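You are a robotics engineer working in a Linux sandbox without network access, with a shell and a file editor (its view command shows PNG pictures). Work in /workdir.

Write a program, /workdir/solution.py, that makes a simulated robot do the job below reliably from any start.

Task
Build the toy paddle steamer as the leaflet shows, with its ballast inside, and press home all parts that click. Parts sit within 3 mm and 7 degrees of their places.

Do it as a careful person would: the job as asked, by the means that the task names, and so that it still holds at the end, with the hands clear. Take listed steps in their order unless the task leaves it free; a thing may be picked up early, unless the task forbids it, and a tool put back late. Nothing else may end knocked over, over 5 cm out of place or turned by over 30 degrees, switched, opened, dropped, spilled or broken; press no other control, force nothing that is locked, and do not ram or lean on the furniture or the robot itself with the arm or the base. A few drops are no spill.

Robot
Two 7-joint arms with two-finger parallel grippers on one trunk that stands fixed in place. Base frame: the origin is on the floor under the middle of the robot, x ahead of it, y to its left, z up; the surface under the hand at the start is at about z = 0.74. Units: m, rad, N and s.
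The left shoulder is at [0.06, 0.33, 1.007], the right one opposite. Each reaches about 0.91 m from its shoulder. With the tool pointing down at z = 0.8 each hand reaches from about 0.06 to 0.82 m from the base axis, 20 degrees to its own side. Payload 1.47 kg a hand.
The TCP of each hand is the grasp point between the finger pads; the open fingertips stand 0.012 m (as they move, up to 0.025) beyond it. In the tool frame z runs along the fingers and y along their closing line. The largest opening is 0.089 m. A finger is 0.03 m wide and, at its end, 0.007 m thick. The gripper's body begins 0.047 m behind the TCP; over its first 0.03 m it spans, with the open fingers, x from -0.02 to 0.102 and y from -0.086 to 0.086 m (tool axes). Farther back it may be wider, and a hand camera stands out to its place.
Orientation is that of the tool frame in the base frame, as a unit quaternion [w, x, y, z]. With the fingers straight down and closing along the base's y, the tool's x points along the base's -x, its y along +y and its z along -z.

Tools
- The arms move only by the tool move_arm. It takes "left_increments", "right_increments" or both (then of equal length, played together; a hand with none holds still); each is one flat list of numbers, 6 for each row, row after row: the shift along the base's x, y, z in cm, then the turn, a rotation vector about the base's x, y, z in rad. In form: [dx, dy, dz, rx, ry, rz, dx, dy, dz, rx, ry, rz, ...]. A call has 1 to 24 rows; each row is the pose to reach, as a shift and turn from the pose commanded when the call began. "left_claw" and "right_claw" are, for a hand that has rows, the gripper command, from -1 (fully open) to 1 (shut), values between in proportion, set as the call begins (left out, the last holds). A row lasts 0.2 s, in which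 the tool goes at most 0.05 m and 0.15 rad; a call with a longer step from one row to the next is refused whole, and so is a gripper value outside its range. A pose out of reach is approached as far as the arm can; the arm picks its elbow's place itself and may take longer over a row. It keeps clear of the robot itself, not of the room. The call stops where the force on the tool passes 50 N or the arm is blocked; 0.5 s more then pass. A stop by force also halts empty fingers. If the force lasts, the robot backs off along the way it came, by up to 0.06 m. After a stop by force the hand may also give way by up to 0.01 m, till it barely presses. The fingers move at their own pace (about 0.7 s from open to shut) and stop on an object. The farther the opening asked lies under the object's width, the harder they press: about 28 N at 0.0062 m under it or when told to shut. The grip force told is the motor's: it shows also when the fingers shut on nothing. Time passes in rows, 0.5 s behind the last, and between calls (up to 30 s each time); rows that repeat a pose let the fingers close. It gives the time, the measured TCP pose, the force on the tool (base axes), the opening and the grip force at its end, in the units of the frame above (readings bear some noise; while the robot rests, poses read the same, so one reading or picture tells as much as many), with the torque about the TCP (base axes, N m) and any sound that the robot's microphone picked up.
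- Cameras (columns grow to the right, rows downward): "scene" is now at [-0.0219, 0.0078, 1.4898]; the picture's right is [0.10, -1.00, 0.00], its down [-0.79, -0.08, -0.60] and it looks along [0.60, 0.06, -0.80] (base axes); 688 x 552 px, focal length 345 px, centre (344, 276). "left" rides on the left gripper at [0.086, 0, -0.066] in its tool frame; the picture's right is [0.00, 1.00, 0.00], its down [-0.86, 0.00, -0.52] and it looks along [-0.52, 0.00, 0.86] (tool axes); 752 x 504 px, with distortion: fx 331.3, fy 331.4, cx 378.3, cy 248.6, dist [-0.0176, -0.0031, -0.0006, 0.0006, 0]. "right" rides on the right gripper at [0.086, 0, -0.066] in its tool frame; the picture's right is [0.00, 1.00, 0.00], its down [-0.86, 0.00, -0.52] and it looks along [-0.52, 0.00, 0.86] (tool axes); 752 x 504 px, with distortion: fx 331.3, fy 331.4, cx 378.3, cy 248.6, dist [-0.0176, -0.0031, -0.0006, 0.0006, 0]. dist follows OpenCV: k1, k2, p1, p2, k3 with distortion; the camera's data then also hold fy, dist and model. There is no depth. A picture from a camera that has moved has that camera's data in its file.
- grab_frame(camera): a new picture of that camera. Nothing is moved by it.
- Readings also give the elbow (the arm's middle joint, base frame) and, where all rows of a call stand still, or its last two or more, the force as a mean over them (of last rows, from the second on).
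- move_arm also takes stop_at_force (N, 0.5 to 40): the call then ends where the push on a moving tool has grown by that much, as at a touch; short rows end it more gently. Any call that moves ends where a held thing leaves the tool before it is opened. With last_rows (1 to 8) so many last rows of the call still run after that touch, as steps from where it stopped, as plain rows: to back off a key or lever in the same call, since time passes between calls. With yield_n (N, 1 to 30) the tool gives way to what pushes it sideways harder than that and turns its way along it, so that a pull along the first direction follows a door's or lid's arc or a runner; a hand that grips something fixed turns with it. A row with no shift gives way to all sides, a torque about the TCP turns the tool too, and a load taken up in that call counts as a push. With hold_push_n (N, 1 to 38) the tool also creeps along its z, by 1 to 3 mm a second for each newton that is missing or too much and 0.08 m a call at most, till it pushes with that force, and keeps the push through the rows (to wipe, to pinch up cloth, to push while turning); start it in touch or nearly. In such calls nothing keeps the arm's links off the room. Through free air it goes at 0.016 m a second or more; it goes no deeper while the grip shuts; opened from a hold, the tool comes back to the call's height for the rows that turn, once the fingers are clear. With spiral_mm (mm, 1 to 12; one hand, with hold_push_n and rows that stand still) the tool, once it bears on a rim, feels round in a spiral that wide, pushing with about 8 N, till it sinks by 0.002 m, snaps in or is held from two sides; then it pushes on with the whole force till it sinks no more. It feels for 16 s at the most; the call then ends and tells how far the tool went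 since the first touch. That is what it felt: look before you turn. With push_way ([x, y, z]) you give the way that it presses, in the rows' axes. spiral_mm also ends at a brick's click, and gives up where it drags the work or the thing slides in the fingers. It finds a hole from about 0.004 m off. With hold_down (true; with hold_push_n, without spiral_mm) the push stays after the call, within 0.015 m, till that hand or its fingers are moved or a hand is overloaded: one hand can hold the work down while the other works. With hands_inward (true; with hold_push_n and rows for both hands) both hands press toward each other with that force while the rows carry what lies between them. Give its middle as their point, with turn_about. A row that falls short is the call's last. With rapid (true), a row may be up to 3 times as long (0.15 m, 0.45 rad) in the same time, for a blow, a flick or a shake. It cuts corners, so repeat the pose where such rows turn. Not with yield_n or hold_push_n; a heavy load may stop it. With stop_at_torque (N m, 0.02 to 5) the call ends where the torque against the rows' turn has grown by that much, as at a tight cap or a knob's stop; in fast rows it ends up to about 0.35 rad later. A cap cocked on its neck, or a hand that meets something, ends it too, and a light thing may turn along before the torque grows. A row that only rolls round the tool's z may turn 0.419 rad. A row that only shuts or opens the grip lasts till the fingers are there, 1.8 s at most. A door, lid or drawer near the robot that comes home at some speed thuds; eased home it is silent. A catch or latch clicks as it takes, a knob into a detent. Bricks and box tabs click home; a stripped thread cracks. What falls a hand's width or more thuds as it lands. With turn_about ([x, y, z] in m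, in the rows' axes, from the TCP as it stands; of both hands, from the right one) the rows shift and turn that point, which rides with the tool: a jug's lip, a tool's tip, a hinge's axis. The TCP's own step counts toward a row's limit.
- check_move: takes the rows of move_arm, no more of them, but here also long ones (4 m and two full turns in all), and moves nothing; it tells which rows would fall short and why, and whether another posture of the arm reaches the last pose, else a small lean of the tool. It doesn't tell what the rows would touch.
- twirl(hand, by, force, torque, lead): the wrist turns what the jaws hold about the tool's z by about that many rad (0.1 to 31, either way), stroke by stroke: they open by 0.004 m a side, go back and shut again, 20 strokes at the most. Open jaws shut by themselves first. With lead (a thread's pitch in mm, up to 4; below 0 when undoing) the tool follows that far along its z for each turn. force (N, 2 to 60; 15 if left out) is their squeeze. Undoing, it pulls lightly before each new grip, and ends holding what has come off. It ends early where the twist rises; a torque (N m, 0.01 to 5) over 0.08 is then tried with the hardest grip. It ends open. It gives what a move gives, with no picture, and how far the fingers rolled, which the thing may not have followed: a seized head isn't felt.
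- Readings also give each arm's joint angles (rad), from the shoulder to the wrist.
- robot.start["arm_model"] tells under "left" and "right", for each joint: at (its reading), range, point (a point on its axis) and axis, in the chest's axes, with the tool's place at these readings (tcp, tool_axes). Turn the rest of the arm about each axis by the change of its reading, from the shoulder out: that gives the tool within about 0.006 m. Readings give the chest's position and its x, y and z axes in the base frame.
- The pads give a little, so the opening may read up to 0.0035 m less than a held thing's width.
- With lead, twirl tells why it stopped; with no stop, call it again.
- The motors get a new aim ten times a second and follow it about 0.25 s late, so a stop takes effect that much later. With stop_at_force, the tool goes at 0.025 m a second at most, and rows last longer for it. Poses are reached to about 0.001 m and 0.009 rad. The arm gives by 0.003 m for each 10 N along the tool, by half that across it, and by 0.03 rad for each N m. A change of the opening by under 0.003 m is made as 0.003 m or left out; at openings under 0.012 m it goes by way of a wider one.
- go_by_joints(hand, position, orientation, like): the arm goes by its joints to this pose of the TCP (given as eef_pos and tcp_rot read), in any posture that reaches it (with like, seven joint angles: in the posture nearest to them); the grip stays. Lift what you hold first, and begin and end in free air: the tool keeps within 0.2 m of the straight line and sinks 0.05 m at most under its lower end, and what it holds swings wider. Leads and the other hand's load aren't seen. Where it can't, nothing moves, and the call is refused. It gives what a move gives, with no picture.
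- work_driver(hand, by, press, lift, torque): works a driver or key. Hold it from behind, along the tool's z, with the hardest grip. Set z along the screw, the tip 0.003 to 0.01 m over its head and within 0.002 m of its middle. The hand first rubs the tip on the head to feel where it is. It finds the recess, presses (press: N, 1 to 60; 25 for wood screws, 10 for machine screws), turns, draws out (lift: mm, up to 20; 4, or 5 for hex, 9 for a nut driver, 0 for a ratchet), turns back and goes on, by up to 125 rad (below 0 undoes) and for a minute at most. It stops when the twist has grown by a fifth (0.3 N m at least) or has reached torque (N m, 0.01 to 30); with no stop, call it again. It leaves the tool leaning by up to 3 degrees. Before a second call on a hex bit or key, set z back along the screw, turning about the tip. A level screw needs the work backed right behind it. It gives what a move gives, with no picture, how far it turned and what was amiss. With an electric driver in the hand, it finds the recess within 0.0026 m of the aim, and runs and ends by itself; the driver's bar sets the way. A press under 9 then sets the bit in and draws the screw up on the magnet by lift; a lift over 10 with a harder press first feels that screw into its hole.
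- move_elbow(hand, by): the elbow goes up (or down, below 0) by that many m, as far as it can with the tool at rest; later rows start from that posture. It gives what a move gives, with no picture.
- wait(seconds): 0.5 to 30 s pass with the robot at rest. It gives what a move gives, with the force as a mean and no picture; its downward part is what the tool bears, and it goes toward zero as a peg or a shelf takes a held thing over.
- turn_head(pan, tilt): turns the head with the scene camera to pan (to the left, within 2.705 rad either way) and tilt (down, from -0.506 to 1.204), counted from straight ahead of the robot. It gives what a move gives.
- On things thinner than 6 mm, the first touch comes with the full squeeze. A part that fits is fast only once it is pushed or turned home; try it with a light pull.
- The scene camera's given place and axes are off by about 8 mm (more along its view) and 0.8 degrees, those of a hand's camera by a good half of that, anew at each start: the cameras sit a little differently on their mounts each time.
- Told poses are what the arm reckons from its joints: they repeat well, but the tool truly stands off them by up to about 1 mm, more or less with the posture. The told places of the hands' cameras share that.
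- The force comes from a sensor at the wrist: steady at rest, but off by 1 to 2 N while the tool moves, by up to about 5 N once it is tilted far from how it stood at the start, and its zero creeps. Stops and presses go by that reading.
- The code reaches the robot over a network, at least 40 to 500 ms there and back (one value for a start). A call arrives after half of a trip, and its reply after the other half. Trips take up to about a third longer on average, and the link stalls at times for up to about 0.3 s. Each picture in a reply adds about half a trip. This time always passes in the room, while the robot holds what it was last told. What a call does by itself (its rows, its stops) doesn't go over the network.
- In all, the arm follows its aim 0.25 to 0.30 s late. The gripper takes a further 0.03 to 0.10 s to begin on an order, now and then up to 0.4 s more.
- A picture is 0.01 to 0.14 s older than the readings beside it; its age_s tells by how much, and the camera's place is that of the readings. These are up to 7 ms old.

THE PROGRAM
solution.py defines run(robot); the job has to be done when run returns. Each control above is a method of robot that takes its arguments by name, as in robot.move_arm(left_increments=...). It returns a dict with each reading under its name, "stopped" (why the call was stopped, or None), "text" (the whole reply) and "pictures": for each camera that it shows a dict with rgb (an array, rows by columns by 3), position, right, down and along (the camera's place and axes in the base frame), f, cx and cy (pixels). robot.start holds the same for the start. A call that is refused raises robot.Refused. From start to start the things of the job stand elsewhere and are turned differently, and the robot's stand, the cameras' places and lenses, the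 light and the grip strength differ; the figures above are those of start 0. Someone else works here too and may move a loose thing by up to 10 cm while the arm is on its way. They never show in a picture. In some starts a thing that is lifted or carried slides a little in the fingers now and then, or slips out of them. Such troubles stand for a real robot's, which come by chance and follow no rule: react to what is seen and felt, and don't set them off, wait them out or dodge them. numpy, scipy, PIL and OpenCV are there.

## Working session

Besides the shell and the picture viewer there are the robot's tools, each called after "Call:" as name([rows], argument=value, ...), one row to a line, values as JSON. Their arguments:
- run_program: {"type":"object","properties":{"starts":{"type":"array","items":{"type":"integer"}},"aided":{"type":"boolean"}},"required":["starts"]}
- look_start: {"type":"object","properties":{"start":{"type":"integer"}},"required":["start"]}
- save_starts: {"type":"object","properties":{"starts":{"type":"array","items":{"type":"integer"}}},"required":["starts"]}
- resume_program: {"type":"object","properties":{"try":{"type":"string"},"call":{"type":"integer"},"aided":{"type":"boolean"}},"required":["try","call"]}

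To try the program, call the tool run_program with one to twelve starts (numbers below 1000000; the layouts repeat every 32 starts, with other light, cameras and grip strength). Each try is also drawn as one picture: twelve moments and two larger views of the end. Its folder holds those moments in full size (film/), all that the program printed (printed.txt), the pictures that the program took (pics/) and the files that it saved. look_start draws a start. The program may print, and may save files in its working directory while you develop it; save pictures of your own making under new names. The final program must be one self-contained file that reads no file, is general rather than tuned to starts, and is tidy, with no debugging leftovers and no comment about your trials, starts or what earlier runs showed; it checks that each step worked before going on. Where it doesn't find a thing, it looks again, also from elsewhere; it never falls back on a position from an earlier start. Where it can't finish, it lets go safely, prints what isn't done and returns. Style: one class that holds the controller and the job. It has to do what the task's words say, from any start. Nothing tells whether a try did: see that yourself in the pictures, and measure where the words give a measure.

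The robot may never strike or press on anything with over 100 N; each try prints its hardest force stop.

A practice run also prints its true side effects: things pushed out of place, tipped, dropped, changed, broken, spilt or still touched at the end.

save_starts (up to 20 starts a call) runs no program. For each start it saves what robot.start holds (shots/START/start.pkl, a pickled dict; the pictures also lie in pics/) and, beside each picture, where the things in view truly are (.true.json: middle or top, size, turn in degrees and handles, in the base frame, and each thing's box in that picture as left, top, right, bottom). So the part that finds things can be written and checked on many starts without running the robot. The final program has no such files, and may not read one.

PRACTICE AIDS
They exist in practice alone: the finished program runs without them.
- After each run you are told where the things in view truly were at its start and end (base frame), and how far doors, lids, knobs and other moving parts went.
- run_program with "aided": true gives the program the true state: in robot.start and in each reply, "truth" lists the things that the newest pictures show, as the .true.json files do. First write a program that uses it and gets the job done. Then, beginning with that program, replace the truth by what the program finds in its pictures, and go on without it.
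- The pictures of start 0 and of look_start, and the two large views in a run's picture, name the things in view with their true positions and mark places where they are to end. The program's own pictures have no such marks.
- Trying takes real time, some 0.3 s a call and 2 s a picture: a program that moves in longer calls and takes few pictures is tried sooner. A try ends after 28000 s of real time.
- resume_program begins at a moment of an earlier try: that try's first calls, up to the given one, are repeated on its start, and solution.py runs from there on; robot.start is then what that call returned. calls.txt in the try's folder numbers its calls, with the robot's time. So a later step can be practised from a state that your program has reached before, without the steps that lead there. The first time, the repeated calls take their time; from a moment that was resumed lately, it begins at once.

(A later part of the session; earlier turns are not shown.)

View /workdir/runs/014_start66/film.png

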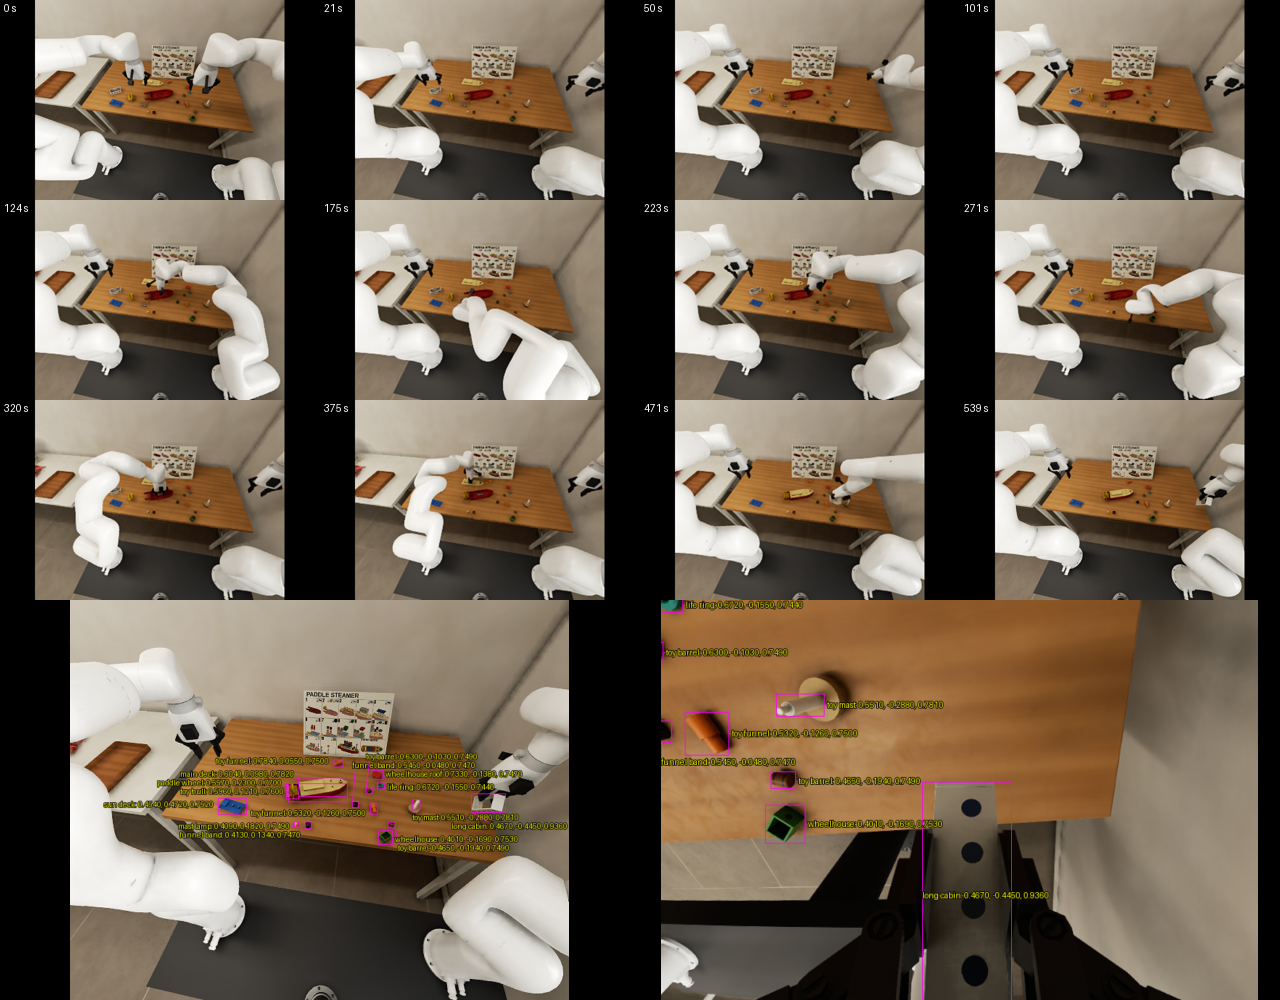

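```bash
cd /workdir; wc -l src/*; cat src/a_geometry.py src/b_parts.py src/c_hand.py
```

```text
   228 src/a_geometry.py
   234 src/b_parts.py
    32 src/c_hand.py
   170 src/d_vision.py
   324 src/e_finding.py
   138 src/f_arm.py
   160 src/g_plans.py
   736 src/h_job.py
  2022 total
"""Builds the toy paddle steamer. Lengths are in mm and angles in rad, unless said otherwise."""

from collections import Counter
from functools import cache, lru_cache
from itertools import product
from types import SimpleNamespace as Record

import cv2
import numpy as np
from numpy.linalg import norm
from scipy.ndimage import maximum_filter
from scipy.spatial import ConvexHull
from scipy.spatial.transform import Rotation

EX, EY, EZ = np.eye(3)
PI = np.pi
rad = np.radians


# ---------------------------------------------------------------- frames

def unit(vector):
    return vector / np.maximum(norm(vector, axis=-1, keepdims=True), 1e-12)


def frame(place=(0, 0, 0), rotation=np.eye(3)):
    pose = np.eye(4)
    pose[:3, :3], pose[:3, 3] = rotation, place
    return pose


def shift(x=0.0, y=0.0, z=0.0):
    return frame((x, y, z))


def spin(axis, angle):
    return frame(rotation=cv2.Rodrigues(axis * float(angle))[0])


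def inv(pose):
    return frame(-pose[:3, :3].T @ pose[:3, 3], pose[:3, :3].T)


def apply(pose, points):
    return np.asarray(points, float) @ pose[:3, :3].T + pose[:3, 3]


def nudged(pose, step):
    """The pose shifted by step[:3] and turned about its own origin by step[3:]."""
    return frame(pose[:3, 3] + step[:3], cv2.Rodrigues(np.array(step[3:], float))[0] @ pose[:3, :3])


def offset(pose, origin):
    """The step that nudges origin into pose."""
    return np.r_[pose[:3, 3] - origin[:3, 3], Rotation.from_matrix(pose[:3, :3] @ origin[:3, :3].T).as_rotvec()]


def heading(vector):
    return np.arctan2(vector[..., 1], vector[..., 0])


def wrap(angle):
    return (angle + PI) % (2 * PI) - PI


# ---------------------------------------------------------------- shapes
# A shape is made of pieces. Those with three columns are the corners of a convex solid. The others
# sample a rounded edge: centre of its fillet, direction, the two faces' normals, radius, sharpness.

def rectangle(length, width, x=0.0, y=0.0):
    return np.array([(-1, -1), (1, -1), (1, 1), (-1, 1)]) * (length / 2, width / 2) + (x, y)


def circle(count):
    angles = (np.arange(count) + 0.5) * 2 * PI / count
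    return np.c_[np.cos(angles), np.sin(angles), np.zeros(count)]


def outward(polygon):
    along = unit(np.roll(polygon, -1, 0) - polygon)
    return np.c_[along[:, 1], -along[:, 0]]


def inset(polygon, by):
    after = outward(polygon)
    before = np.roll(after, 1, 0)
    return polygon - by * (before + after) / (1 + (before * after).sum(1))[:, None]


def samples(corners, along, first, second, radius, sharp=True):
    corners, along, first, second = np.broadcast_arrays(corners, along, first, second)
    core = corners - radius * (first + second) / (1 + (first * second).sum(1))[:, None]
    return [np.c_[core, along, first, second, np.tile([radius, sharp and radius < 1.3], (len(core), 1))]]


def edge(start, end, first, second, radius=0.0, sharp=True, spacing=2.5):
    start, end = np.array(start, float), np.array(end, float)
    count = max(1, round(norm(end - start) / spacing))
    share = (np.arange(count)[:, None] + 0.5) / count
    return samples(start + share * (end - start), unit(end - start), first, second, radius, sharp)


def rim(polygon, z, up, side=1, radius=0.0):
    return sum((edge([*a, z], [*b, z], side * np.r_[normal, 0], up * EZ, radius)
                for a, b, normal in zip(polygon, np.roll(polygon, -1, 0), outward(polygon))), [])


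def posts(polygon, low, high, radius=0.0):
    after = np.c_[outward(polygon), np.zeros(len(polygon))]
    return sum((edge([*point, low], [*point, high], a, b, radius, a @ b < 0.7)
                for point, a, b in zip(polygon, np.roll(after, 1, 0), after)), [])


def solid(polygon, low, high):
    return [np.array([(*point, z) for z in (low, high) for point in polygon], float)]


def block(polygon, low, high, radius=0.0, ends=(1, -1)):
    rims = sum((rim(polygon, high if up > 0 else low, up, 1, radius) for up in ends), [])
    return solid(inset(polygon, 0.25 * radius), low, high) + posts(polygon, low, high, radius) + rims


def walls(polygon, thick, low, high, radius=0.0, ends=(1, -1)):
    inner = inset(polygon, thick)
    pieces = posts(polygon, low, high, radius)
    for i in range(len(polygon)):
        pieces += solid([polygon[i - 1], polygon[i], inner[i], inner[i - 1]], low, high)
    for up in ends:
        z = high if up > 0 else low
        pieces += rim(polygon, z, up, 1, radius) + rim(inner, z, up, -1, radius)
    return pieces


def lathe(profile, hollow=False):
    """A body round the z axis, from its convex section: corners (radius, z, fillet), anticlockwise.
    A fillet of None marks a corner that runs into something else."""
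    section = np.array([corner[:2] for corner in profile], float)
    normals, pieces, outline = outward(section), [], []
    for i, (size, z, fillet) in enumerate(profile):
        (r0, z0), (r1, z1) = normals[i - 1], normals[i]
        cut = 0.6 * (fillet or 0)
        outline += [(size + cut * z0, z - cut * r0), (size - cut * z1, z + cut * r1)]
        if fillet is not None:
            out = circle(max(12, round(4 * size)))
            pieces += samples(out * size + z * EZ, np.cross(EZ, out), r0 * out + z0 * EZ, r1 * out + z1 * EZ,
                              fillet, r0 * r1 + z0 * z1 < 0.5)
        if r1 > 0.99:
            _, top, above = profile[i + 1]
            for a, b in ((EX, EY), (EY, -EX), (-EX, -EY), (-EY, EX)):
                corner = (a + b) * size
                pieces += edge(corner + (z + (fillet or 0)) * EZ, corner + (top - (above or 0)) * EZ,
                               a, b, size, False, 1.5)
    spokes = [np.array([out * size + z * EZ for size, z in outline]) for out in circle(12)]
    if hollow:
        return pieces + [np.r_[spokes[i - 1], spokes[i]] for i in range(12)]
    return pieces + [np.vstack(spokes)]


def rod(size, low, high, foot=None, top=None):
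    return lathe([(0, low, None), (size, low, foot), (size, high, top), (0, high, None)])


def bore(size, z, up, fillet=0.8):
    out = circle(max(12, round(4 * size)))
    return samples(out * size + z * EZ, np.cross(EZ, out), -out, up * EZ, fillet)


def line_round(size, z, outward_share, upward_share):
    """A line drawn round the z axis, on a face that looks so far outward and upward."""
    out = circle(max(12, round(3 * size)))
    normal = unit(outward_share * out + upward_share * EZ)
    return samples(out * size + z * EZ, np.cross(EZ, out), normal, normal, 0)


def moved(pose, pieces):
    result = [piece.copy() for piece in pieces]
    for piece in result:
        piece[:, :3] = apply(pose, piece[:, :3])
        for column in range(3, min(piece.shape[1], 12), 3):
            piece[:, column:column + 3] = piece[:, column:column + 3] @ pose[:3, :3].T
    return result


def shape(pieces):
    solids = [piece for piece in pieces if piece.shape[1] == 3]
    rows = np.vstack([np.zeros((0, 14))] + [piece for piece in pieces if piece.shape[1] > 3])
    planes = [np.unique(ConvexHull(corners).equations.round(4), axis=0) for corners in solids]
    corners = np.vstack(solids)
    middle = (corners.min(0) + corners.max(0)) / 2
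    return Record(core=rows[:, :3], along=rows[:, 3:6], first=rows[:, 6:9], second=rows[:, 9:12],
                  radius=rows[:, 12], sharp=rows[:, 13] > 0, pieces=pieces, solids=solids, corners=corners,
                  middle=middle, extent=norm(corners - middle, axis=1).max(), planes=np.vstack(planes),
                  starts=np.cumsum([0] + [len(group) for group in planes[:-1]]))


def hidden(body, eye, points):
    """Which points the body hides from the eye, all in the body's frame."""
    way = points - eye
    near = norm(np.cross(unit(way), body.middle - eye), axis=1) < body.extent
    result = np.zeros(len(points), bool)
    if near.any():
        rate = way[near] @ body.planes[:, :3].T
        share = -(body.planes @ np.r_[eye, 1]) / np.where(rate == 0, 1e-12, rate)
        enter = np.maximum.reduceat(np.where(rate < 0, share, 0), body.starts, 1)
        leave = np.minimum.reduceat(np.where(rate >= 0, share, 1), body.starts, 1)
        result[near] = (np.maximum(enter, 0) < np.minimum(leave, 1)).any(1)
    return result


def contour(body, eye):
    """The body's edges as the eye sees them: points, normals across the line of sight, which of
    them are outlines, and points just clear of the surface."""
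    sight = eye - body.core
    first = (sight * body.first).sum(1) > body.radius
    second = (sight * body.second).sum(1) > body.radius
    seen = (first != second) | (first & body.sharp)
    sight, along, radius, outline = sight[seen], body.along[seen], body.radius[seen, None], (first != second)[seen]
    sight = sight - along * (sight * along).sum(1)[:, None]
    lean = np.minimum(radius / norm(sight, axis=1)[:, None], 1)
    corner = unit(body.first[seen] + body.second[seen])
    across = np.cross(along, unit(sight))
    across *= np.where((across * corner).sum(1) < 0, -1, 1)[:, None]
    across = np.where(outline[:, None], lean * unit(sight) + np.sqrt(1 - lean ** 2) * across, across)
    normal = np.where(outline[:, None], across, corner)
    points = body.core[seen] + radius * normal
    clear = points + (0.35 + np.minimum(0.45 * radius, 0.9)) * normal
    seen = ~hidden(body, eye, clear)
    return points[seen], across[seen], outline[seen], clear[seen]


# ---------------------------------------------------------------- the kit
# Each part's frame has its origin under its middle, z up and x toward the bow, as it sits in the boat.

def boat_outline():
    port = [(-106, 40), (29, 40), (64, 33), (90, 19), (105.8, 3)]
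    return np.array([(x, -y) for x, y in port] + port[::-1])


def hull_pieces():
    arm = np.array([(-153.8, 16.5), (-106, 16.5), (-106, 34), (-124, 40), (-133.3, 40), (-136.3, 36.2),
                    (-136.3, 26.7), (-143.7, 26.7), (-143.7, 36.2), (-146.7, 40), (-153.8, 40)])
    bearer = rim(arm, 3, 1) + rim(arm, -3, -1) + solid(np.r_[arm[:2], [(-106, 26.7), (-153.8, 26.7)]], -3, 3)
    bearer += solid(np.r_[[(-106, 26.7)], arm[2:7]], -3, 3) + solid(np.r_[arm[7:], [(-153.8, 26.7)]], -3, 3)
    bearer += edge((-153.8, 40, -3), (-153.8, 40, 3), -EX, EY) + edge((-153.8, 16.5, -3), (-153.8, 16.5, 3), -EX, -EY)
    return (walls(boat_outline(), 3.1, 0, 35, ends=(1,)) + rim(boat_outline(), 0, -1) + solid(boat_outline(), 0, 3)
            + walls(rectangle(57.1, 27.1, -16), 3, 3, 10, ends=(1,))
            + moved(shift(y=34) @ spin(EX, PI / 2), bearer) + moved(shift(y=-34) @ spin(EX, PI / 2), bearer))


def deck_pieces():
    peg = rod(3.9, 10, 19.2, top=0.9)
    return (block(boat_outline(), 7, 10, 0.5) + solid(inset(boat_outline(), 3.6), 0, 7)
            + block(rectangle(89, 40, -46.2), 10, 22, 0.9, ends=(1,))
            + moved(shift(36, 18), peg) + moved(shift(36, -18), peg)
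            + moved(shift(75.8), rod(8.5, 10, 26, top=0.6) + bore(3.5, 26, 1)))


def sun_deck_pieces():
    peg = rod(4.8, 12, 24.2, top=0.9)
    return (block(rectangle(104, 54), 8, 12, 1.2) + block(rectangle(89, 40), 0, 8, 0.9, ends=(-1,))
            + block(rectangle(23, 29, 31), 12, 20, 1.2, ends=(1,)) + moved(shift(-37), peg) + moved(shift(-8), peg))


def wheel_pieces():
    paddle = block(rectangle(19, 3, 15.5), -27, 27, 0.5)
    return moved(spin(EX, PI / 2), sum((moved(spin(EZ, k * PI / 3), paddle) for k in range(6)), [])
                 + rod(3, -41, 41, 0.6, 0.6) + rod(7.4, -29.2, 29.2, 0.6, 0.6))


def house_pieces(length, width, height, wall, portholes):
    pane = line_round(4.6, width / 2 + 0.3, 0, 1)
    panes = sum((moved(shift(x, 0, 0.6 * height) @ spin(EX, side * PI / 2), pane) for x in portholes for side in (1, -1)), [])
    return walls(rectangle(length, width), wall, 0, height, 0.4) + panes


def barrel_pieces():
    hoops = sum((line_round(9.2, z, 1, 0) for z in (3.8, 6, 16, 18.2)), [])
    return rod(9, 0, 22, 1.8, 1.8) + bore(4, 0, -1) + hoops + line_round(7.9, 0, 0, -1) + line_round(7.9, 22, 0, 1)


def ring_pieces():
    section = [(10.3, 0), (15.3, 0), (16.35, 1.2), (16.55, 4.9), (13.6, 8), (11.3, 8), (9, 5.1), (9.1, 1.2)]
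    creases = line_round(16.55, 4.9, 1, 0) + line_round(9, 5.1, -1, 0)
    return lathe([(*corner, 0) for corner in section], hollow=True) + creases


def leaflet_pieces():
    """The leaning sheet, as steps that enclose it with some room at the sides."""
    return sum((solid(rectangle(10, 450, x + 5), 0, 1.6 * (x + 10)) for x in range(0, 160, 10)), [])


SHAPES = {name: shape(pieces) for name, pieces in {
    "hull": hull_pieces(),
    "wheel": wheel_pieces(),
    "ballast": block(rectangle(50, 20), 0, 16, 1.3) + rim(rectangle(49.8, 19.8), 15.5, 1),
    "deck": deck_pieces(),
    "cabin": house_pieces(96.1, 47.1, 30, 3.1, (-33, -11, 11, 33)),
    "sun deck": sun_deck_pieces(),
    "funnel": rod(10.55, 0, 26.1, 0.8, 0.8) + rod(8.1, 26.1, 46, top=1.9) + bore(4.8, 0, -1) + bore(5.3, 46, 1),
    "band": lathe([(8.5, 0, 0.7), (11.8, 0, 1), (11.8, 14, 1), (8.5, 14, 0.7)], hollow=True),
    "wheelhouse": house_pieces(30, 36, 26, 3, (0,)),
    "roof": block(rectangle(36, 42), 6, 15, 3.2) + block(rectangle(23, 29), 0, 6, 0.9, ends=(-1,)),
    "ring": ring_pieces(),
    "barrel": barrel_pieces(),
    "mast": rod(3.2, 0, 15.5, foot=0.8) + rod(6.2, 15.5, 63.5, 0.6, 0.6) + rod(3.1, 63.5, 74, top=0.8),
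    "lamp": rod(8, 0, 18, 1.5, 7.3),
    "holder": rod(22, 0, 17.5, 0.6, 0.6),
    "leaflet": leaflet_pieces(),
}.items()}


def portholes(places, width, height):
    return [(shift(x, side * width / 2, 0.6 * height + 1.8) @ spin(EX, -side * PI / 2), 9 * np.array([EX, -EX]))
            for x in places for side in (1, -1)]


# Dark marks that tell which end of a part is its foot: a pose that faces outward, and plain points beside it.
MARKS = {"barrel": [(spin(EX, PI), 6 * circle(12))], "wheelhouse": portholes([0], 36, 26),
         "cabin": portholes([-33, -11, 11, 33], 47.1, 30)}

TABLE = 740.0
ROUND = 24
# Ways to rest: pitch and roll in degrees.
UPRIGHT, LYING, ON_SIDE, OVERTURNED, SEATED = (0, 0), (90, 0), (0, 90), (180, 0), None
# The slants from which a part falls upright when it is let go.
LEANS = {"barrel": [(20, 0)], "band": [(20, 0)], "lamp": [(20, 0)], "ring": [(70, 0)], "roof": [(70, 0)],
         "sun deck": [(70, 0), (-70, 0)]}
# How far over the table the small flat parts must be let go at that slant, for the fingers to clear it.
FALLS = {"ring": 22, "roof": 21}


def faces(axis, width, across, heights, floor=-5.0, sunk=0.0, origin=np.eye(4), penalty=0.0):
    """Two opposite faces to grip: the closing axis, their distance and their extent, all from origin.
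    The fingers must stay over floor, and sunk higher yet in the part's seat."""
    points = [a * abs(np.cross(axis, EZ)) + z * EZ
              for a in np.arange(across[0], across[1] + 0.1, 4) for z in np.arange(heights[0], heights[1] + 0.1)]
    square = frame(rotation=origin[:3, :3] @ np.c_[np.cross(EZ, axis), axis, -EZ])
    return Record(axis=square[:3, 1], square=square, width=width, points=apply(origin, points), floor=floor, sunk=sunk,
                  penalty=penalty)


def kind_of_part(count, tint, folds, rests, *pairs):
    """How many there are, their colour, their symmetry about z, their ways to rest and their faces to grip."""
    return Record(count=count, tint=tint, folds=folds, rests=rests, pairs=pairs)


# In the order of the search: where two kinds share a colour, the larger comes first.
KINDS = {
    "hull": kind_of_part(1, "red", 1, [UPRIGHT], faces(EY, 80, (-20, 12), (14, 34))),
    "deck": kind_of_part(1, "cream", 1, [UPRIGHT], faces(EY, 40, (-34, -2), (11, 21), 10),
                         faces(EX, 17, (0, 0), (12, 25), 10, 99, shift(75.8), 3)),
    "sun deck": kind_of_part(1, "blue", 1, [UPRIGHT, OVERTURNED], faces(EY, 54, (-16, 16), (9, 11), 0),
                             faces(EX, 23, (-12, 12), (13, 19), 12, 99, shift(31), 2)),
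    "wheel": kind_of_part(1, "yellow", 2, [UPRIGHT], faces(EY, 54, (-12, 12), (14, 21), 12.3),
                          faces(EX, 27.6, (-16, 16), (20, 21), 4)),
    "cabin": kind_of_part(1, "pale", 2, [UPRIGHT, OVERTURNED, ON_SIDE, LYING], faces(EY, 47.2, (-16, 16), (12, 29), 0),
                          faces(EY, 30, (-12, 12), (21, 23), origin=shift(z=15) @ spin(EX, -PI / 2), penalty=1)),
    "wheelhouse": kind_of_part(1, "green", 2, [UPRIGHT, OVERTURNED, ON_SIDE, LYING],
                               faces(EY, 36, (-14, 14), (10, 25), 0), faces(EX, 30, (-16, 16), (10, 25), 0)),
    "roof": kind_of_part(1, "red", 2, [UPRIGHT, OVERTURNED], faces(EY, 42, (-16, 16), (9, 12), 0),
                         faces(EX, 36, (-16, 16), (9, 12), 0), faces(EY, 42, (0, 0), (9, 12), 0, penalty=2)),
    "ring": kind_of_part(1, "teal", ROUND, [UPRIGHT, OVERTURNED], faces(EY, 33, (0, 0), (3, 5), 0)),
    "lamp": kind_of_part(1, "yellow", ROUND, [UPRIGHT, LYING], faces(EY, 16, (0, 0), (2, 11))),
    "funnel": kind_of_part(2, "orange", ROUND, [LYING, UPRIGHT, OVERTURNED], faces(EY, 21.1, (0, 0), (2, 25), 0)),
    "mast": kind_of_part(1, "pale", ROUND, [UPRIGHT, LYING], faces(EY, 12.4, (0, 0), (40, 63), 16),
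                         faces(EY, 12.4, (0, 0), (52, 56), 16, penalty=2)),
    "ballast": kind_of_part(1, "pale", 2, [UPRIGHT, ON_SIDE], faces(EY, 20, (-16, 16), (8, 15), 0, 7),
                            faces(EX, 50, (-8, 8), (8, 15), 0, 7)),
    "band": kind_of_part(2, "black", ROUND, [UPRIGHT, LYING], faces(EY, 23.6, (0, 0), (2, 13))),
    "barrel": kind_of_part(2, "brown", ROUND, [LYING, UPRIGHT, OVERTURNED], faces(EY, 18, (0, 0), (2, 20), 0)),
}
HOLDER_FLOOR = 4.0


def new_thing(kind, pose, body=None, perched=False):
    """A thing in the room. One that is perched leans or lies on another, not flat on the table."""
    return Record(kind=kind, shape=body or SHAPES[kind], pose=pose, perched=perched, doubtful=False)


def middle_of(thing):
    return apply(thing.pose, thing.shape.middle)


def surface(solids, spacing):
    """Points all over the solids' faces."""
    points = []
    for corners in solids:
        for a, b, c in corners[ConvexHull(corners).simplices]:
            count = int(max(norm(b - a), norm(c - a), norm(c - b)) / spacing) + 1
            u, v = np.array(np.triu_indices(count + 1))[..., None] / count
            points.append(a + u * (b - a) + (1 - v) * (c - a))
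    points = np.vstack(points)
    return points[np.unique((1.5 * points / spacing).round(), axis=0, return_index=True)[1]]


@cache
def part_points(kind):
    return surface(SHAPES[kind].solids, 8)


def folds(kind, pose):
    """In how many turns about the vertical the part looks the same."""
    return KINDS[kind].folds if abs(pose[2, 2]) > 0.97 else 1


def likenesses(kind, pose):
    count = folds(kind, pose)
    return np.array([pose @ spin(EZ, 2 * PI * k / count) for k in range(count)])


def in_holder(kind, pose):
    return kind == "mast" and pose[2, 2] > 0.9


def settled(kind, pose):
    """The pose at the height where the part rests."""
    level = TABLE + HOLDER_FLOOR * in_holder(kind, pose)
    return shift(z=level - apply(pose, SHAPES[kind].corners)[:, 2].min()) @ pose


def tipped(rest):
    return spin(EY, rad(rest[0])) @ spin(EX, rad(rest[1]))


def fall(kind, rest):
    return FALLS.get(kind, 0) if rest in LEANS.get(kind, []) else 0


def resting(kind, rest):
    """The pose of a part that rests or is let go this way, with its middle over the origin."""
    return shift(z=fall(kind, rest)) @ settled(kind, tipped(rest) @ shift(*-SHAPES[kind].middle))


def released(kind, pose, rest):
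    """Where a part comes to rest that is let go in this pose. One that leans falls upright about its lowest corner."""
    corner = SHAPES[kind].corners[apply(pose, SHAPES[kind].corners)[:, 2].argmin()]
    return settled(kind, pose if rest in KINDS[kind].rests else pose @ shift(*corner) @ inv(tipped(rest)) @ shift(*-corner))


def rest_of(part):
    """The way that the part rests: one of the usual ones, or else its own pitch and roll."""
    up = part.pose[2, :3]
    usual = max(KINDS[part.kind].rests, key=lambda rest: tipped(rest)[2, :3] @ up)
    if tipped(usual)[2, :3] @ up > 0.995:
        return usual
    if abs(up[1]) < 0.02:
        return round(np.degrees(np.arctan2(-up[0], up[2]))), 0
    return round(np.degrees(np.arcsin(-up[0]))), round(np.degrees(np.arctan2(up[1], up[2])))


def plainest(kind, pose):
    """Of the poses in which the part looks the same, the one that is nearest to a usual way to rest."""
    if KINDS[kind].folds == ROUND:
        pose = pose @ spin(EZ, heading(-pose[2]))
    middle = shift(*SHAPES[kind].middle)
    turns = [spin(EZ, PI * k) for k in range(2 if KINDS[kind].folds == 2 else 1)]
    if kind == "wheel":
        turns = [spin(EY, PI * k / 3) for k in range(6)]
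    if kind in ("ballast", "band"):
        turns += [turn @ spin(EY, PI) for turn in turns]
    ups = np.array([tipped(rest)[2, :3] for rest in KINDS[kind].rests])
    return max((pose @ middle @ turn @ inv(middle) for turn in turns), key=lambda pose: (ups @ pose[2, :3]).max())


# ---------------------------------------------------------------- the gripper, in its tool frame

FULL_OPENING = 89.0
CAMERA_PLACE, CAMERA_WAY = np.array([86.0, 0, -66]), np.array([-0.5175, 0, 0.8556])


def tip_depth(opening):
    """How far the fingertips stand beyond the TCP; the fingers swing on links."""
    return np.sqrt(55 ** 2 - (opening / 2 - 9) ** 2) - 29.9


def box(x, y, z):
    return [np.array([(a, b, c) for a in x for b in y for c in z], float)]


def finger_pieces(opening):
    y, z = opening / 2, tip_depth(opening)
    knuckle = [(y + 2, z - 40), (y + 16, z - 40), (y + 33, z - 59), (y + 2, z - 75)]
    link = [(y + 25, z - 58), (y + 51 - 0.22 * y, z - 60 - 0.3 * y), (y + 51 - 0.22 * y, z - 85), (y + 2, z - 85)]
    finger = box((-15.5, 15.5), (y, y + 7), (z - 41, z)) + box((-9, 9), (y + 7, y + 13), (z - 41, z - 10))
    finger += [np.array([(x, *point) for x in (-half, half) for point in section])
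               for half, section in ((15, knuckle), (7, link))]
    return finger + moved(spin(EZ, PI), finger)


def body_pieces():
    palm = np.r_[box((-27, 27), (-52, 52), (-47,))[0], box((-39, 39), (-52, 52), (-160,))[0]]
    stalk = np.r_[box((30,), (-6, 6), (-130, -114))[0], box((82,), (-6, 6), (-98, -84))[0]]
    camera = np.array([(x, y, z) for y in (-16, 16) for x, z in ((70, -74), (95, -59), (110, -85), (88, -102))])
    return [palm, stalk, camera] + box((-59, -30), (-19, 19), (-122, -80)) + box((-42, 42), (-58, 58), (-300, -160))
```

```bash
cd /workdir; cat src/f_arm.py src/g_plans.py
```

```text
# ---------------------------------------------------------------- the arms

SIDES = {"left": 1, "right": -1}
UPPER_ARM, FOREARM, LONGEST_SPAN = 297.7, 351.2, 642.0


def shoulder(hand):
    return np.array([60, 330 * SIDES[hand], 1007.0])


def angle_about(axis, start, end):
    return np.arctan2((axis * np.cross(start, end)).sum(-1), (start * end).sum(-1))


def corner_angle(side, other, opposite):
    return np.arccos(np.clip((side ** 2 + other ** 2 - opposite ** 2) / (2 * side * other), -1, 1))


def posture(hand, pose):
    """How the arm reaches the pose, or each of many, with its elbow straight above the line from shoulder to wrist."""
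    along = pose[..., :3, 2]
    flange = forearm = pose[..., :3, 3] - 247 * along - shoulder(hand)
    for _ in range(5):
        crank = unit(forearm - along * (forearm * along).sum(-1, keepdims=True))
        wrist = flange - 76 * crank
        span, outward_way = norm(wrist, axis=-1), unit(wrist * (1, 1, 0))
        rise = np.arcsin(wrist[..., 2] / span)
        slope = rise - corner_angle(FOREARM, span, UPPER_ARM) - 0.2225
        forearm = outward_way * np.cos(slope)[..., None] + EZ * np.sin(slope)[..., None]
    lean, mirror = PI / 2 - rise - corner_angle(UPPER_ARM, span, FOREARM) - 0.1773, -SIDES[hand]
    joints = [mirror * heading(wrist), lean, 0 * lean, PI / 2 - slope - lean,
              mirror * angle_about(forearm, np.cross(EZ, outward_way), np.cross(crank, along)),
              np.arccos((forearm * along).sum(-1)), mirror * angle_about(along, crank, pose[..., :3, 0])]
    return Record(joints=np.array(joints), span=span, wrist=wrist + shoulder(hand), forearm=forearm)


def strain(arm):
    """How awkward a posture is; infinite where it is out of reach or too near a joint's limit."""
    roll, bend, twist = abs(arm.joints[4:])
    cost = np.maximum(0, arm.span - 600) / 40 + 3 * np.maximum(0, 0.45 - bend)
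    cost += 0.1 * twist + 1.5 * np.maximum(0, twist - 1.4) ** 2 + 2 * np.maximum(0, roll - 1.6) ** 2
    return np.where((arm.span > 190) & (arm.span < LONGEST_SPAN) & (twist < 2.5) & (roll < 2.4) & (bend > 0.2), cost, np.inf)


def within_reach(hand, pose):
    """The pose, brought toward the shoulder as far as the arm needs."""
    for _ in range(3):
        arm = posture(hand, pose)
        pose = shift(*min(0, LONGEST_SPAN - arm.span) * unit((arm.wrist - shoulder(hand)) * (1, 1, 0))) @ pose
    return pose


def tool_pose(place, bearing, lean=0.0, roll=0.0):
    """Fingers down and camera toward the bearing; then leaned that way, and rolled about the fingers."""
    return shift(*place) @ spin(EZ, bearing) @ spin(EY, -lean) @ spin(EZ, roll) @ spin(EX, PI)


def viewing_pose(hand, point, distance, lean, roll):
    """The tool's pose for its camera to look at the point, leaning away from the shoulder."""
    pose = tool_pose((0, 0, 0), heading(point - shoulder(hand)), lean, roll)
    return shift(*(point - apply(pose, CAMERA_PLACE + distance * CAMERA_WAY))) @ pose


def route(hand, start, end):
    """Poses from start to end, turning the way round that the last joint's range allows."""
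    swing = np.cross(start[:3, 2], end[:3, 2])
    swing = unit(swing) * np.arctan2(norm(swing), start[:3, 2] @ end[:3, 2])
    twist = angle_about(end[:3, 2], nudged(start, np.r_[0, 0, 0, swing])[:3, 0], end[:3, 0])
    wanted = SIDES[hand] * (posture(hand, start).joints[6] - posture(hand, end).joints[6])
    twist = wanted + wrap(twist - wanted)
    step = np.r_[end[:3, 3] - start[:3, 3], swing]
    count = int(max(norm(step[:3]) / 20, np.hypot(norm(swing), twist) / 0.065)) + 1
    return [nudged(start, step * share) @ spin(EZ, twist * share) for share in np.arange(count + 1) / count]


# ---------------------------------------------------------------- keeping clear of things

@cache
def finger_points(opening, deeper=0.0):
    points, sparse = surface(finger_pieces(opening), 4), surface(finger_pieces(opening), 8)
    return np.r_[points[points[:, 2] > 8], sparse[sparse[:, 2] <= 8]] + deeper * EZ


BODY_POINTS = surface(body_pieces(), 20)
BALL = 62 * unit(np.random.default_rng(0).normal(size=(100, 3)))
LEEWAY = 40


def terrain(things, table=None, shunned=()):
    """The things' heights, each widened a little, some more and generously. Beside the table may be a wall.
    The shunned poses of the tool are those at which something went wrong."""
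    heights = height_map(things)
    if table is not None:
        sides = GRID[table][:, 1]
        y = np.arange(heights.shape[1]) + CORNER[1]
        heights[:, (y < sides.min() - LEEWAY) | (y > sides.max() + LEEWAY)] = 2 * TABLE
    return Record(fine=cv2.dilate(heights, disc(1)), middling=cv2.dilate(heights, disc(5)),
                  coarse=cv2.dilate(heights, disc(9)), shunned=shunned)


def headroom(heights, points):
    return (points[..., 2] - under(heights, points)).min(1) if len(points) else np.zeros(0)


def placed(poses, points):
    """A row of the points for each of the poses."""
    points = np.c_[points, np.ones(len(points))].astype(np.float32)
    return (np.reshape(poses, (-1, 4, 4))[:, :3].astype(np.float32) @ points.T).transpose(0, 2, 1)


def links(hand, poses):
    """Points round the wrist and the forearm, for each of the poses."""
    arm = posture(hand, poses)
    return np.concatenate([(arm.wrist - back * arm.forearm)[:, None] + BALL for back in (0, 80, 160)], 1)


def crowding(poses, width, gap, ground):
    """The cost of coming straight down to each pose with the fingers a gap wider than width on each side."""
    opening = round(width + 2 * gap)
    fingers = placed(poses, finger_points(opening, round(tip_depth(width) - tip_depth(opening), 1)))
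    room = headroom(ground.coarse, placed(poses, BODY_POINTS))
    cost = 0.6 * (headroom(ground.middling, fingers) < 0.4) + np.maximum(0, 20 - room) / 20
    return np.where((headroom(ground.fine, fingers) > 0.4) & (room > 4), cost, np.inf)


def awkwardness(hand, poses, width, gap, ground):
    """The cost of taking or leaving a part at each of these poses of the tool."""
    cost = strain(posture(hand, poses)) + 0.6 * (1 + poses[:, 2, 2])
    cost[posture(hand, shift(z=60) @ poses).span > LONGEST_SPAN + 3] = np.inf
    for pose in ground.shunned:
        cost += (norm(poses[:, :3, 3] - pose[:3, 3], axis=1) < 12) & (norm((poses - pose)[:, :3, :3], axis=(1, 2)) < 0.6)
    within = np.flatnonzero(cost < np.inf)
    for some in np.array_split(within, len(within) // 100 + 1):
        cost[some] += crowding(poses[some], width, gap, ground)
        cost[some[headroom(ground.coarse, links(hand, poses[some])) < 4]] = np.inf
    return cost


# ---------------------------------------------------------------- grips and plans

TIP_CLEARANCE, TAKING_GAP, LEAVING_GAP = 1.2, 7.0, 2.5
ALOFT = 200
STOP_COST = 1.5


def best_tips(face, tool, span, limits):
    """Where the fingertips, span apart outside, cover the face best and keep over the limits; and how well."""
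    across, closing, along = tool[:3, :3].T
    aside, depth = np.mgrid[-20:20.1:1, -6:16.1:0.25].reshape(2, -1, 1)
    tips = face.mean(0) + aside * across + depth * along
    inside = np.minimum(15.5 - abs(face @ across - (tips @ across)[:, None]), (tips @ along)[:, None] - face @ along)
    hold = np.clip(inside / 4 - 0.2, 0, 1).mean(1) + 0.02 * np.minimum(inside, 8).mean(1) - 0.003 * abs(aside[:, 0])
    for up, level in limits:
        hold[tips @ up - 15.5 * abs(across @ up) - span / 2 * abs(closing @ up) < level + TIP_CLEARANCE] = 0
    return tips[hold.argmax()], hold.max()


@lru_cache(4)
def alone(kind, up, height):
    """A part by itself, this way up and so high over the table, and its terrain."""
    pose = shift(z=height) @ settled(kind, frame((600, 0, 0), Rotation.align_vectors([EZ], [up])[0].as_matrix()))
    return pose, terrain([new_thing(kind, pose)])


@cache
def grips(kind, start, end):
    """The ways to hold a part from one rest to another or to its seat. Each has the tool's pose in the part's
    frame, and the way from which the fingers come: from above, or square to the faces where these slant."""
    ways, ups = [], [tipped(rest or UPRIGHT)[2, :3] for rest in (start, end)]
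    lift = ALOFT if end == SEATED else fall(kind, end)
    rolls = (0, 10, -10, 16, -16) if start == end == LYING and KINDS[kind].folds == ROUND else (0,)
    for pair, roll, angle in product(KINDS[kind].pairs, rolls, range(-180, 180, 10)):
        limits = [(up, (SHAPES[kind].corners @ up).min() - height) for up, height in zip(ups, (0, lift))]
        if end == SEATED or min(up[2] for up in ups) > 0.7:
            limits.append((EZ, pair.floor + pair.sunk * (end == SEATED)))
        tool = spin(EZ, rad(roll)) @ spin(pair.axis, rad(angle)) @ pair.square
        slant, rise = abs(ups[0] @ pair.axis), unit(ups[0] - (ups[0] @ pair.axis) * pair.axis)
        if max(tool[:3, 2] @ up for up in ups) > -0.1 or slant > 0.8 or abs(ups[1] @ pair.axis) > 0.2:
            continue
        gap, leaving_gap = (5, 5) if roll else (min(TAKING_GAP, (FULL_OPENING - pair.width) / 2), LEAVING_GAP)
        tips, hold = best_tips(pair.points, tool, pair.width + 2 * gap + 14, limits)
        cost = pair.penalty + 4 * (1.15 - hold) + 20 * max(0, 0.25 - hold) + 2 * slant
        ends = [(alone(kind, tuple(rise.round(3)), ALOFT * (slant > 0.01)), gap),
                (alone(kind, tuple(ups[1].round(3)), lift), leaving_gap)]
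        for turn in (0, PI) if hold > 0.12 else ():
            grip = shift(*(tips - tool[:3, 2] * tip_depth(pair.width))) @ tool @ spin(EZ, turn)
            if all(crowding(pose @ grip, pair.width, room, ground)[0] < np.inf for (pose, ground), room in ends):
                ways.append(Record(tool=grip, rise=rise, width=pair.width, gap=gap, leaving_gap=leaving_gap, cost=cost))
    return ways


def station(rest, poses, cost=0.0):
    """Poses that a part may be brought to, with what it costs to go on from each."""
    return Record(rest=rest, poses=np.array(poses), cost=np.zeros(len(poses)) + cost)


def carries(kind, source, targets, ground):
    """Each way to take a part on to one of the targets, with its whole cost from each of the source's poses."""
    for target in targets:
        poses, onward = target.poses[target.cost < np.inf], target.cost[target.cost < np.inf]
        for grip in grips(kind, source.rest, target.rest) if len(poses) else ():
            for hand in SIDES:
                taking = grip.cost + awkwardness(hand, source.poses @ grip.tool, grip.width, grip.gap, ground)
                if taking.min() < np.inf:
                    leaving = onward + awkwardness(hand, poses @ grip.tool, grip.width, grip.leaving_gap, ground)
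                    yield Record(hand=hand, grip=grip, goal=poses[leaving.argmin()], rest=target.rest,
                                 costs=taking + leaving.min())


def easiest_carry(part, targets, ground):
    rest = rest_of(part)
    source = station(rest, likenesses(part.kind, part.pose) if rest in KINDS[part.kind].rests else [part.pose])
    way = min(carries(part.kind, source, targets, ground), key=lambda way: way.costs.min(), default=None)
    if way is None or way.costs.min() == np.inf:
        return None
    way.part, way.cost = part, way.costs.min()
    way.likeness = inv(part.pose) @ source.poses[way.costs.argmin()]
    return way


def turned_at(spots, kind, rest):
    """The part's poses at these spots, ROUND turns at each."""
    turns = np.array([spin(EZ, 2 * PI * k / ROUND) @ resting(kind, rest) for k in range(ROUND)])
    return np.array([shift(*spot) @ turns for spot in spots]).reshape(-1, 4, 4)


def free_places(kind, rest, room):
    """Some spots where the part can be set down, and for each turn there a cost for the want of room."""
    spots = np.mgrid[380:740:45, -440:441:45, 0:1].reshape(3, -1).T
    clearance = np.array([under(room, placed(turned_at([spot], kind, rest), part_points(kind)), CELL).min(1) for spot in spots])
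    chosen = []
    for i in np.argsort(norm(spots - (520, 0, 0), axis=1) / 20 - np.minimum(clearance.max(1), 45)):
        if len(chosen) < 12 and all(norm(spots[i] - spots[j]) > 60 for j in chosen):
            chosen.append(i)
    clearance = clearance[chosen].ravel()
    return spots[chosen], np.where(clearance > 10, np.maximum(0, 40 - clearance) / 40, np.inf)


def remoteness(hull_poses):
    """How far the boat's farther end is from the nearer shoulder."""
    ends = placed(hull_poses, np.array([(-140, 0, 0), (76, 0, 0)]))
    return np.min([norm((ends - shoulder(hand))[..., :2], axis=2) for hand in SIDES], 0).max(1)


def berths(hull, room):
    """Free places for the boat where both its ends are in easier reach."""
    place = station(UPRIGHT, turned_at(np.mgrid[440:700:20, -160:161:20, 0:1].reshape(3, -1).T, "hull", UPRIGHT))
    clearance = under(room, placed(place.poses, part_points("hull")[::3]), CELL).min(1)
    reach = remoteness(place.poses)
    place.cost = np.maximum(0, reach - 630) / 30 + np.maximum(0, 30 - clearance) / 20
    place.cost += norm(place.poses - hull.pose, axis=(1, 2)) / 200 + (1 - place.poses[:, :3, 0] @ hull.pose[:3, 0]) / 4
    place.cost[(clearance < 10) | (reach > remoteness(hull.pose) - 30)] = np.inf
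    return place


def stops(kind, rest, room, targets, ground):
    """The stations where a part may be set down to rest this way, on its way to the targets."""
    spots, cost = free_places(kind, rest, room)
    place = station(rest, turned_at(spots, kind, rest))
    onward = np.min([cost + np.inf] + [way.costs for way in carries(kind, place, targets, ground)], 0)
    alike = onward.reshape(len(spots), folds(kind, place.poses[0]), -1)
    place.cost = STOP_COST + cost + np.broadcast_to(alike.min(1, keepdims=True), alike.shape).ravel()
    leans = LEANS.get(kind, []) if rest == UPRIGHT else []
    return [place] + [station(lean, turned_at(spots, kind, lean), place.cost + 0.5) for lean in leans]


def plan_carry(part, seats, ground, room):
    """The first carry of the easiest way to a seat, which may lead by stops on the table for a new grip."""
    kind, seat, places = part.kind, station(SEATED, seats), []
    rests = [rest for rest in KINDS[kind].rests if rest != OVERTURNED and not in_holder(kind, tipped(rest))]
    rests = rests[:1] if rest_of(part) == UPRIGHT else rests
    least = min(grip.cost for grip in grips(kind, UPRIGHT, SEATED))
    for count in range(1, 5):
        way = easiest_carry(part, places + [seat] * (not part.perched), ground)
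        if count == 4 or way and way.cost < (count + 1 + part.perched) * (least + STOP_COST):
            return way
        places = [place for rest in rests for place in stops(kind, rest, room, [seat] + places, ground)]


def plan_drag(part, ground, room):
    """Where shut fingertips can bear on a part, and the move that brings it farthest from other things and into reach."""
    moves = 28 * circle(16)
    clearance = np.minimum(under(room, placed([shift(*move) @ part.pose for move in moves], part_points(part.kind)), CELL), 20)
    move = moves[np.argmax(clearance.mean(1) + clearance.min(1) - 0.1 * norm(middle_of(part) + moves - (520, 0, TABLE), axis=1))]
    heights, ways = height_map([part]), []
    for hand in SIDES:
        poses = []
        for lead, lean, roll in product((0, 0.15, 0.3), (0, 0.3, 0.6), np.arange(-6, 7) * PI / 12):
            pose = tool_pose((0, 0, 0), heading(middle_of(part) - shoulder(hand)), lean, roll)
            tips = apply(pose, finger_points(0))
            pose = shift(*(middle_of(part) + lead * move - tips[tips[:, 2] < tips[:, 2].min() + 1].mean(0))) @ pose
            poses.append(shift(z=-headroom(heights, placed(pose, finger_points(0)))[0]) @ pose)
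        costs = sum(awkwardness(hand, shift(*share * move) @ np.array(poses), 0, 0, ground) for share in (0, 0.5, 1))
        costs += norm(np.array(poses)[:, :2, 3] - middle_of(part)[:2], axis=1) / 4
        ways.append(Record(hand=hand, pose=poses[costs.argmin()], move=move, cost=costs.min()))
    return min((way for way in ways if way.cost < np.inf), key=lambda way: way.cost, default=None)
```

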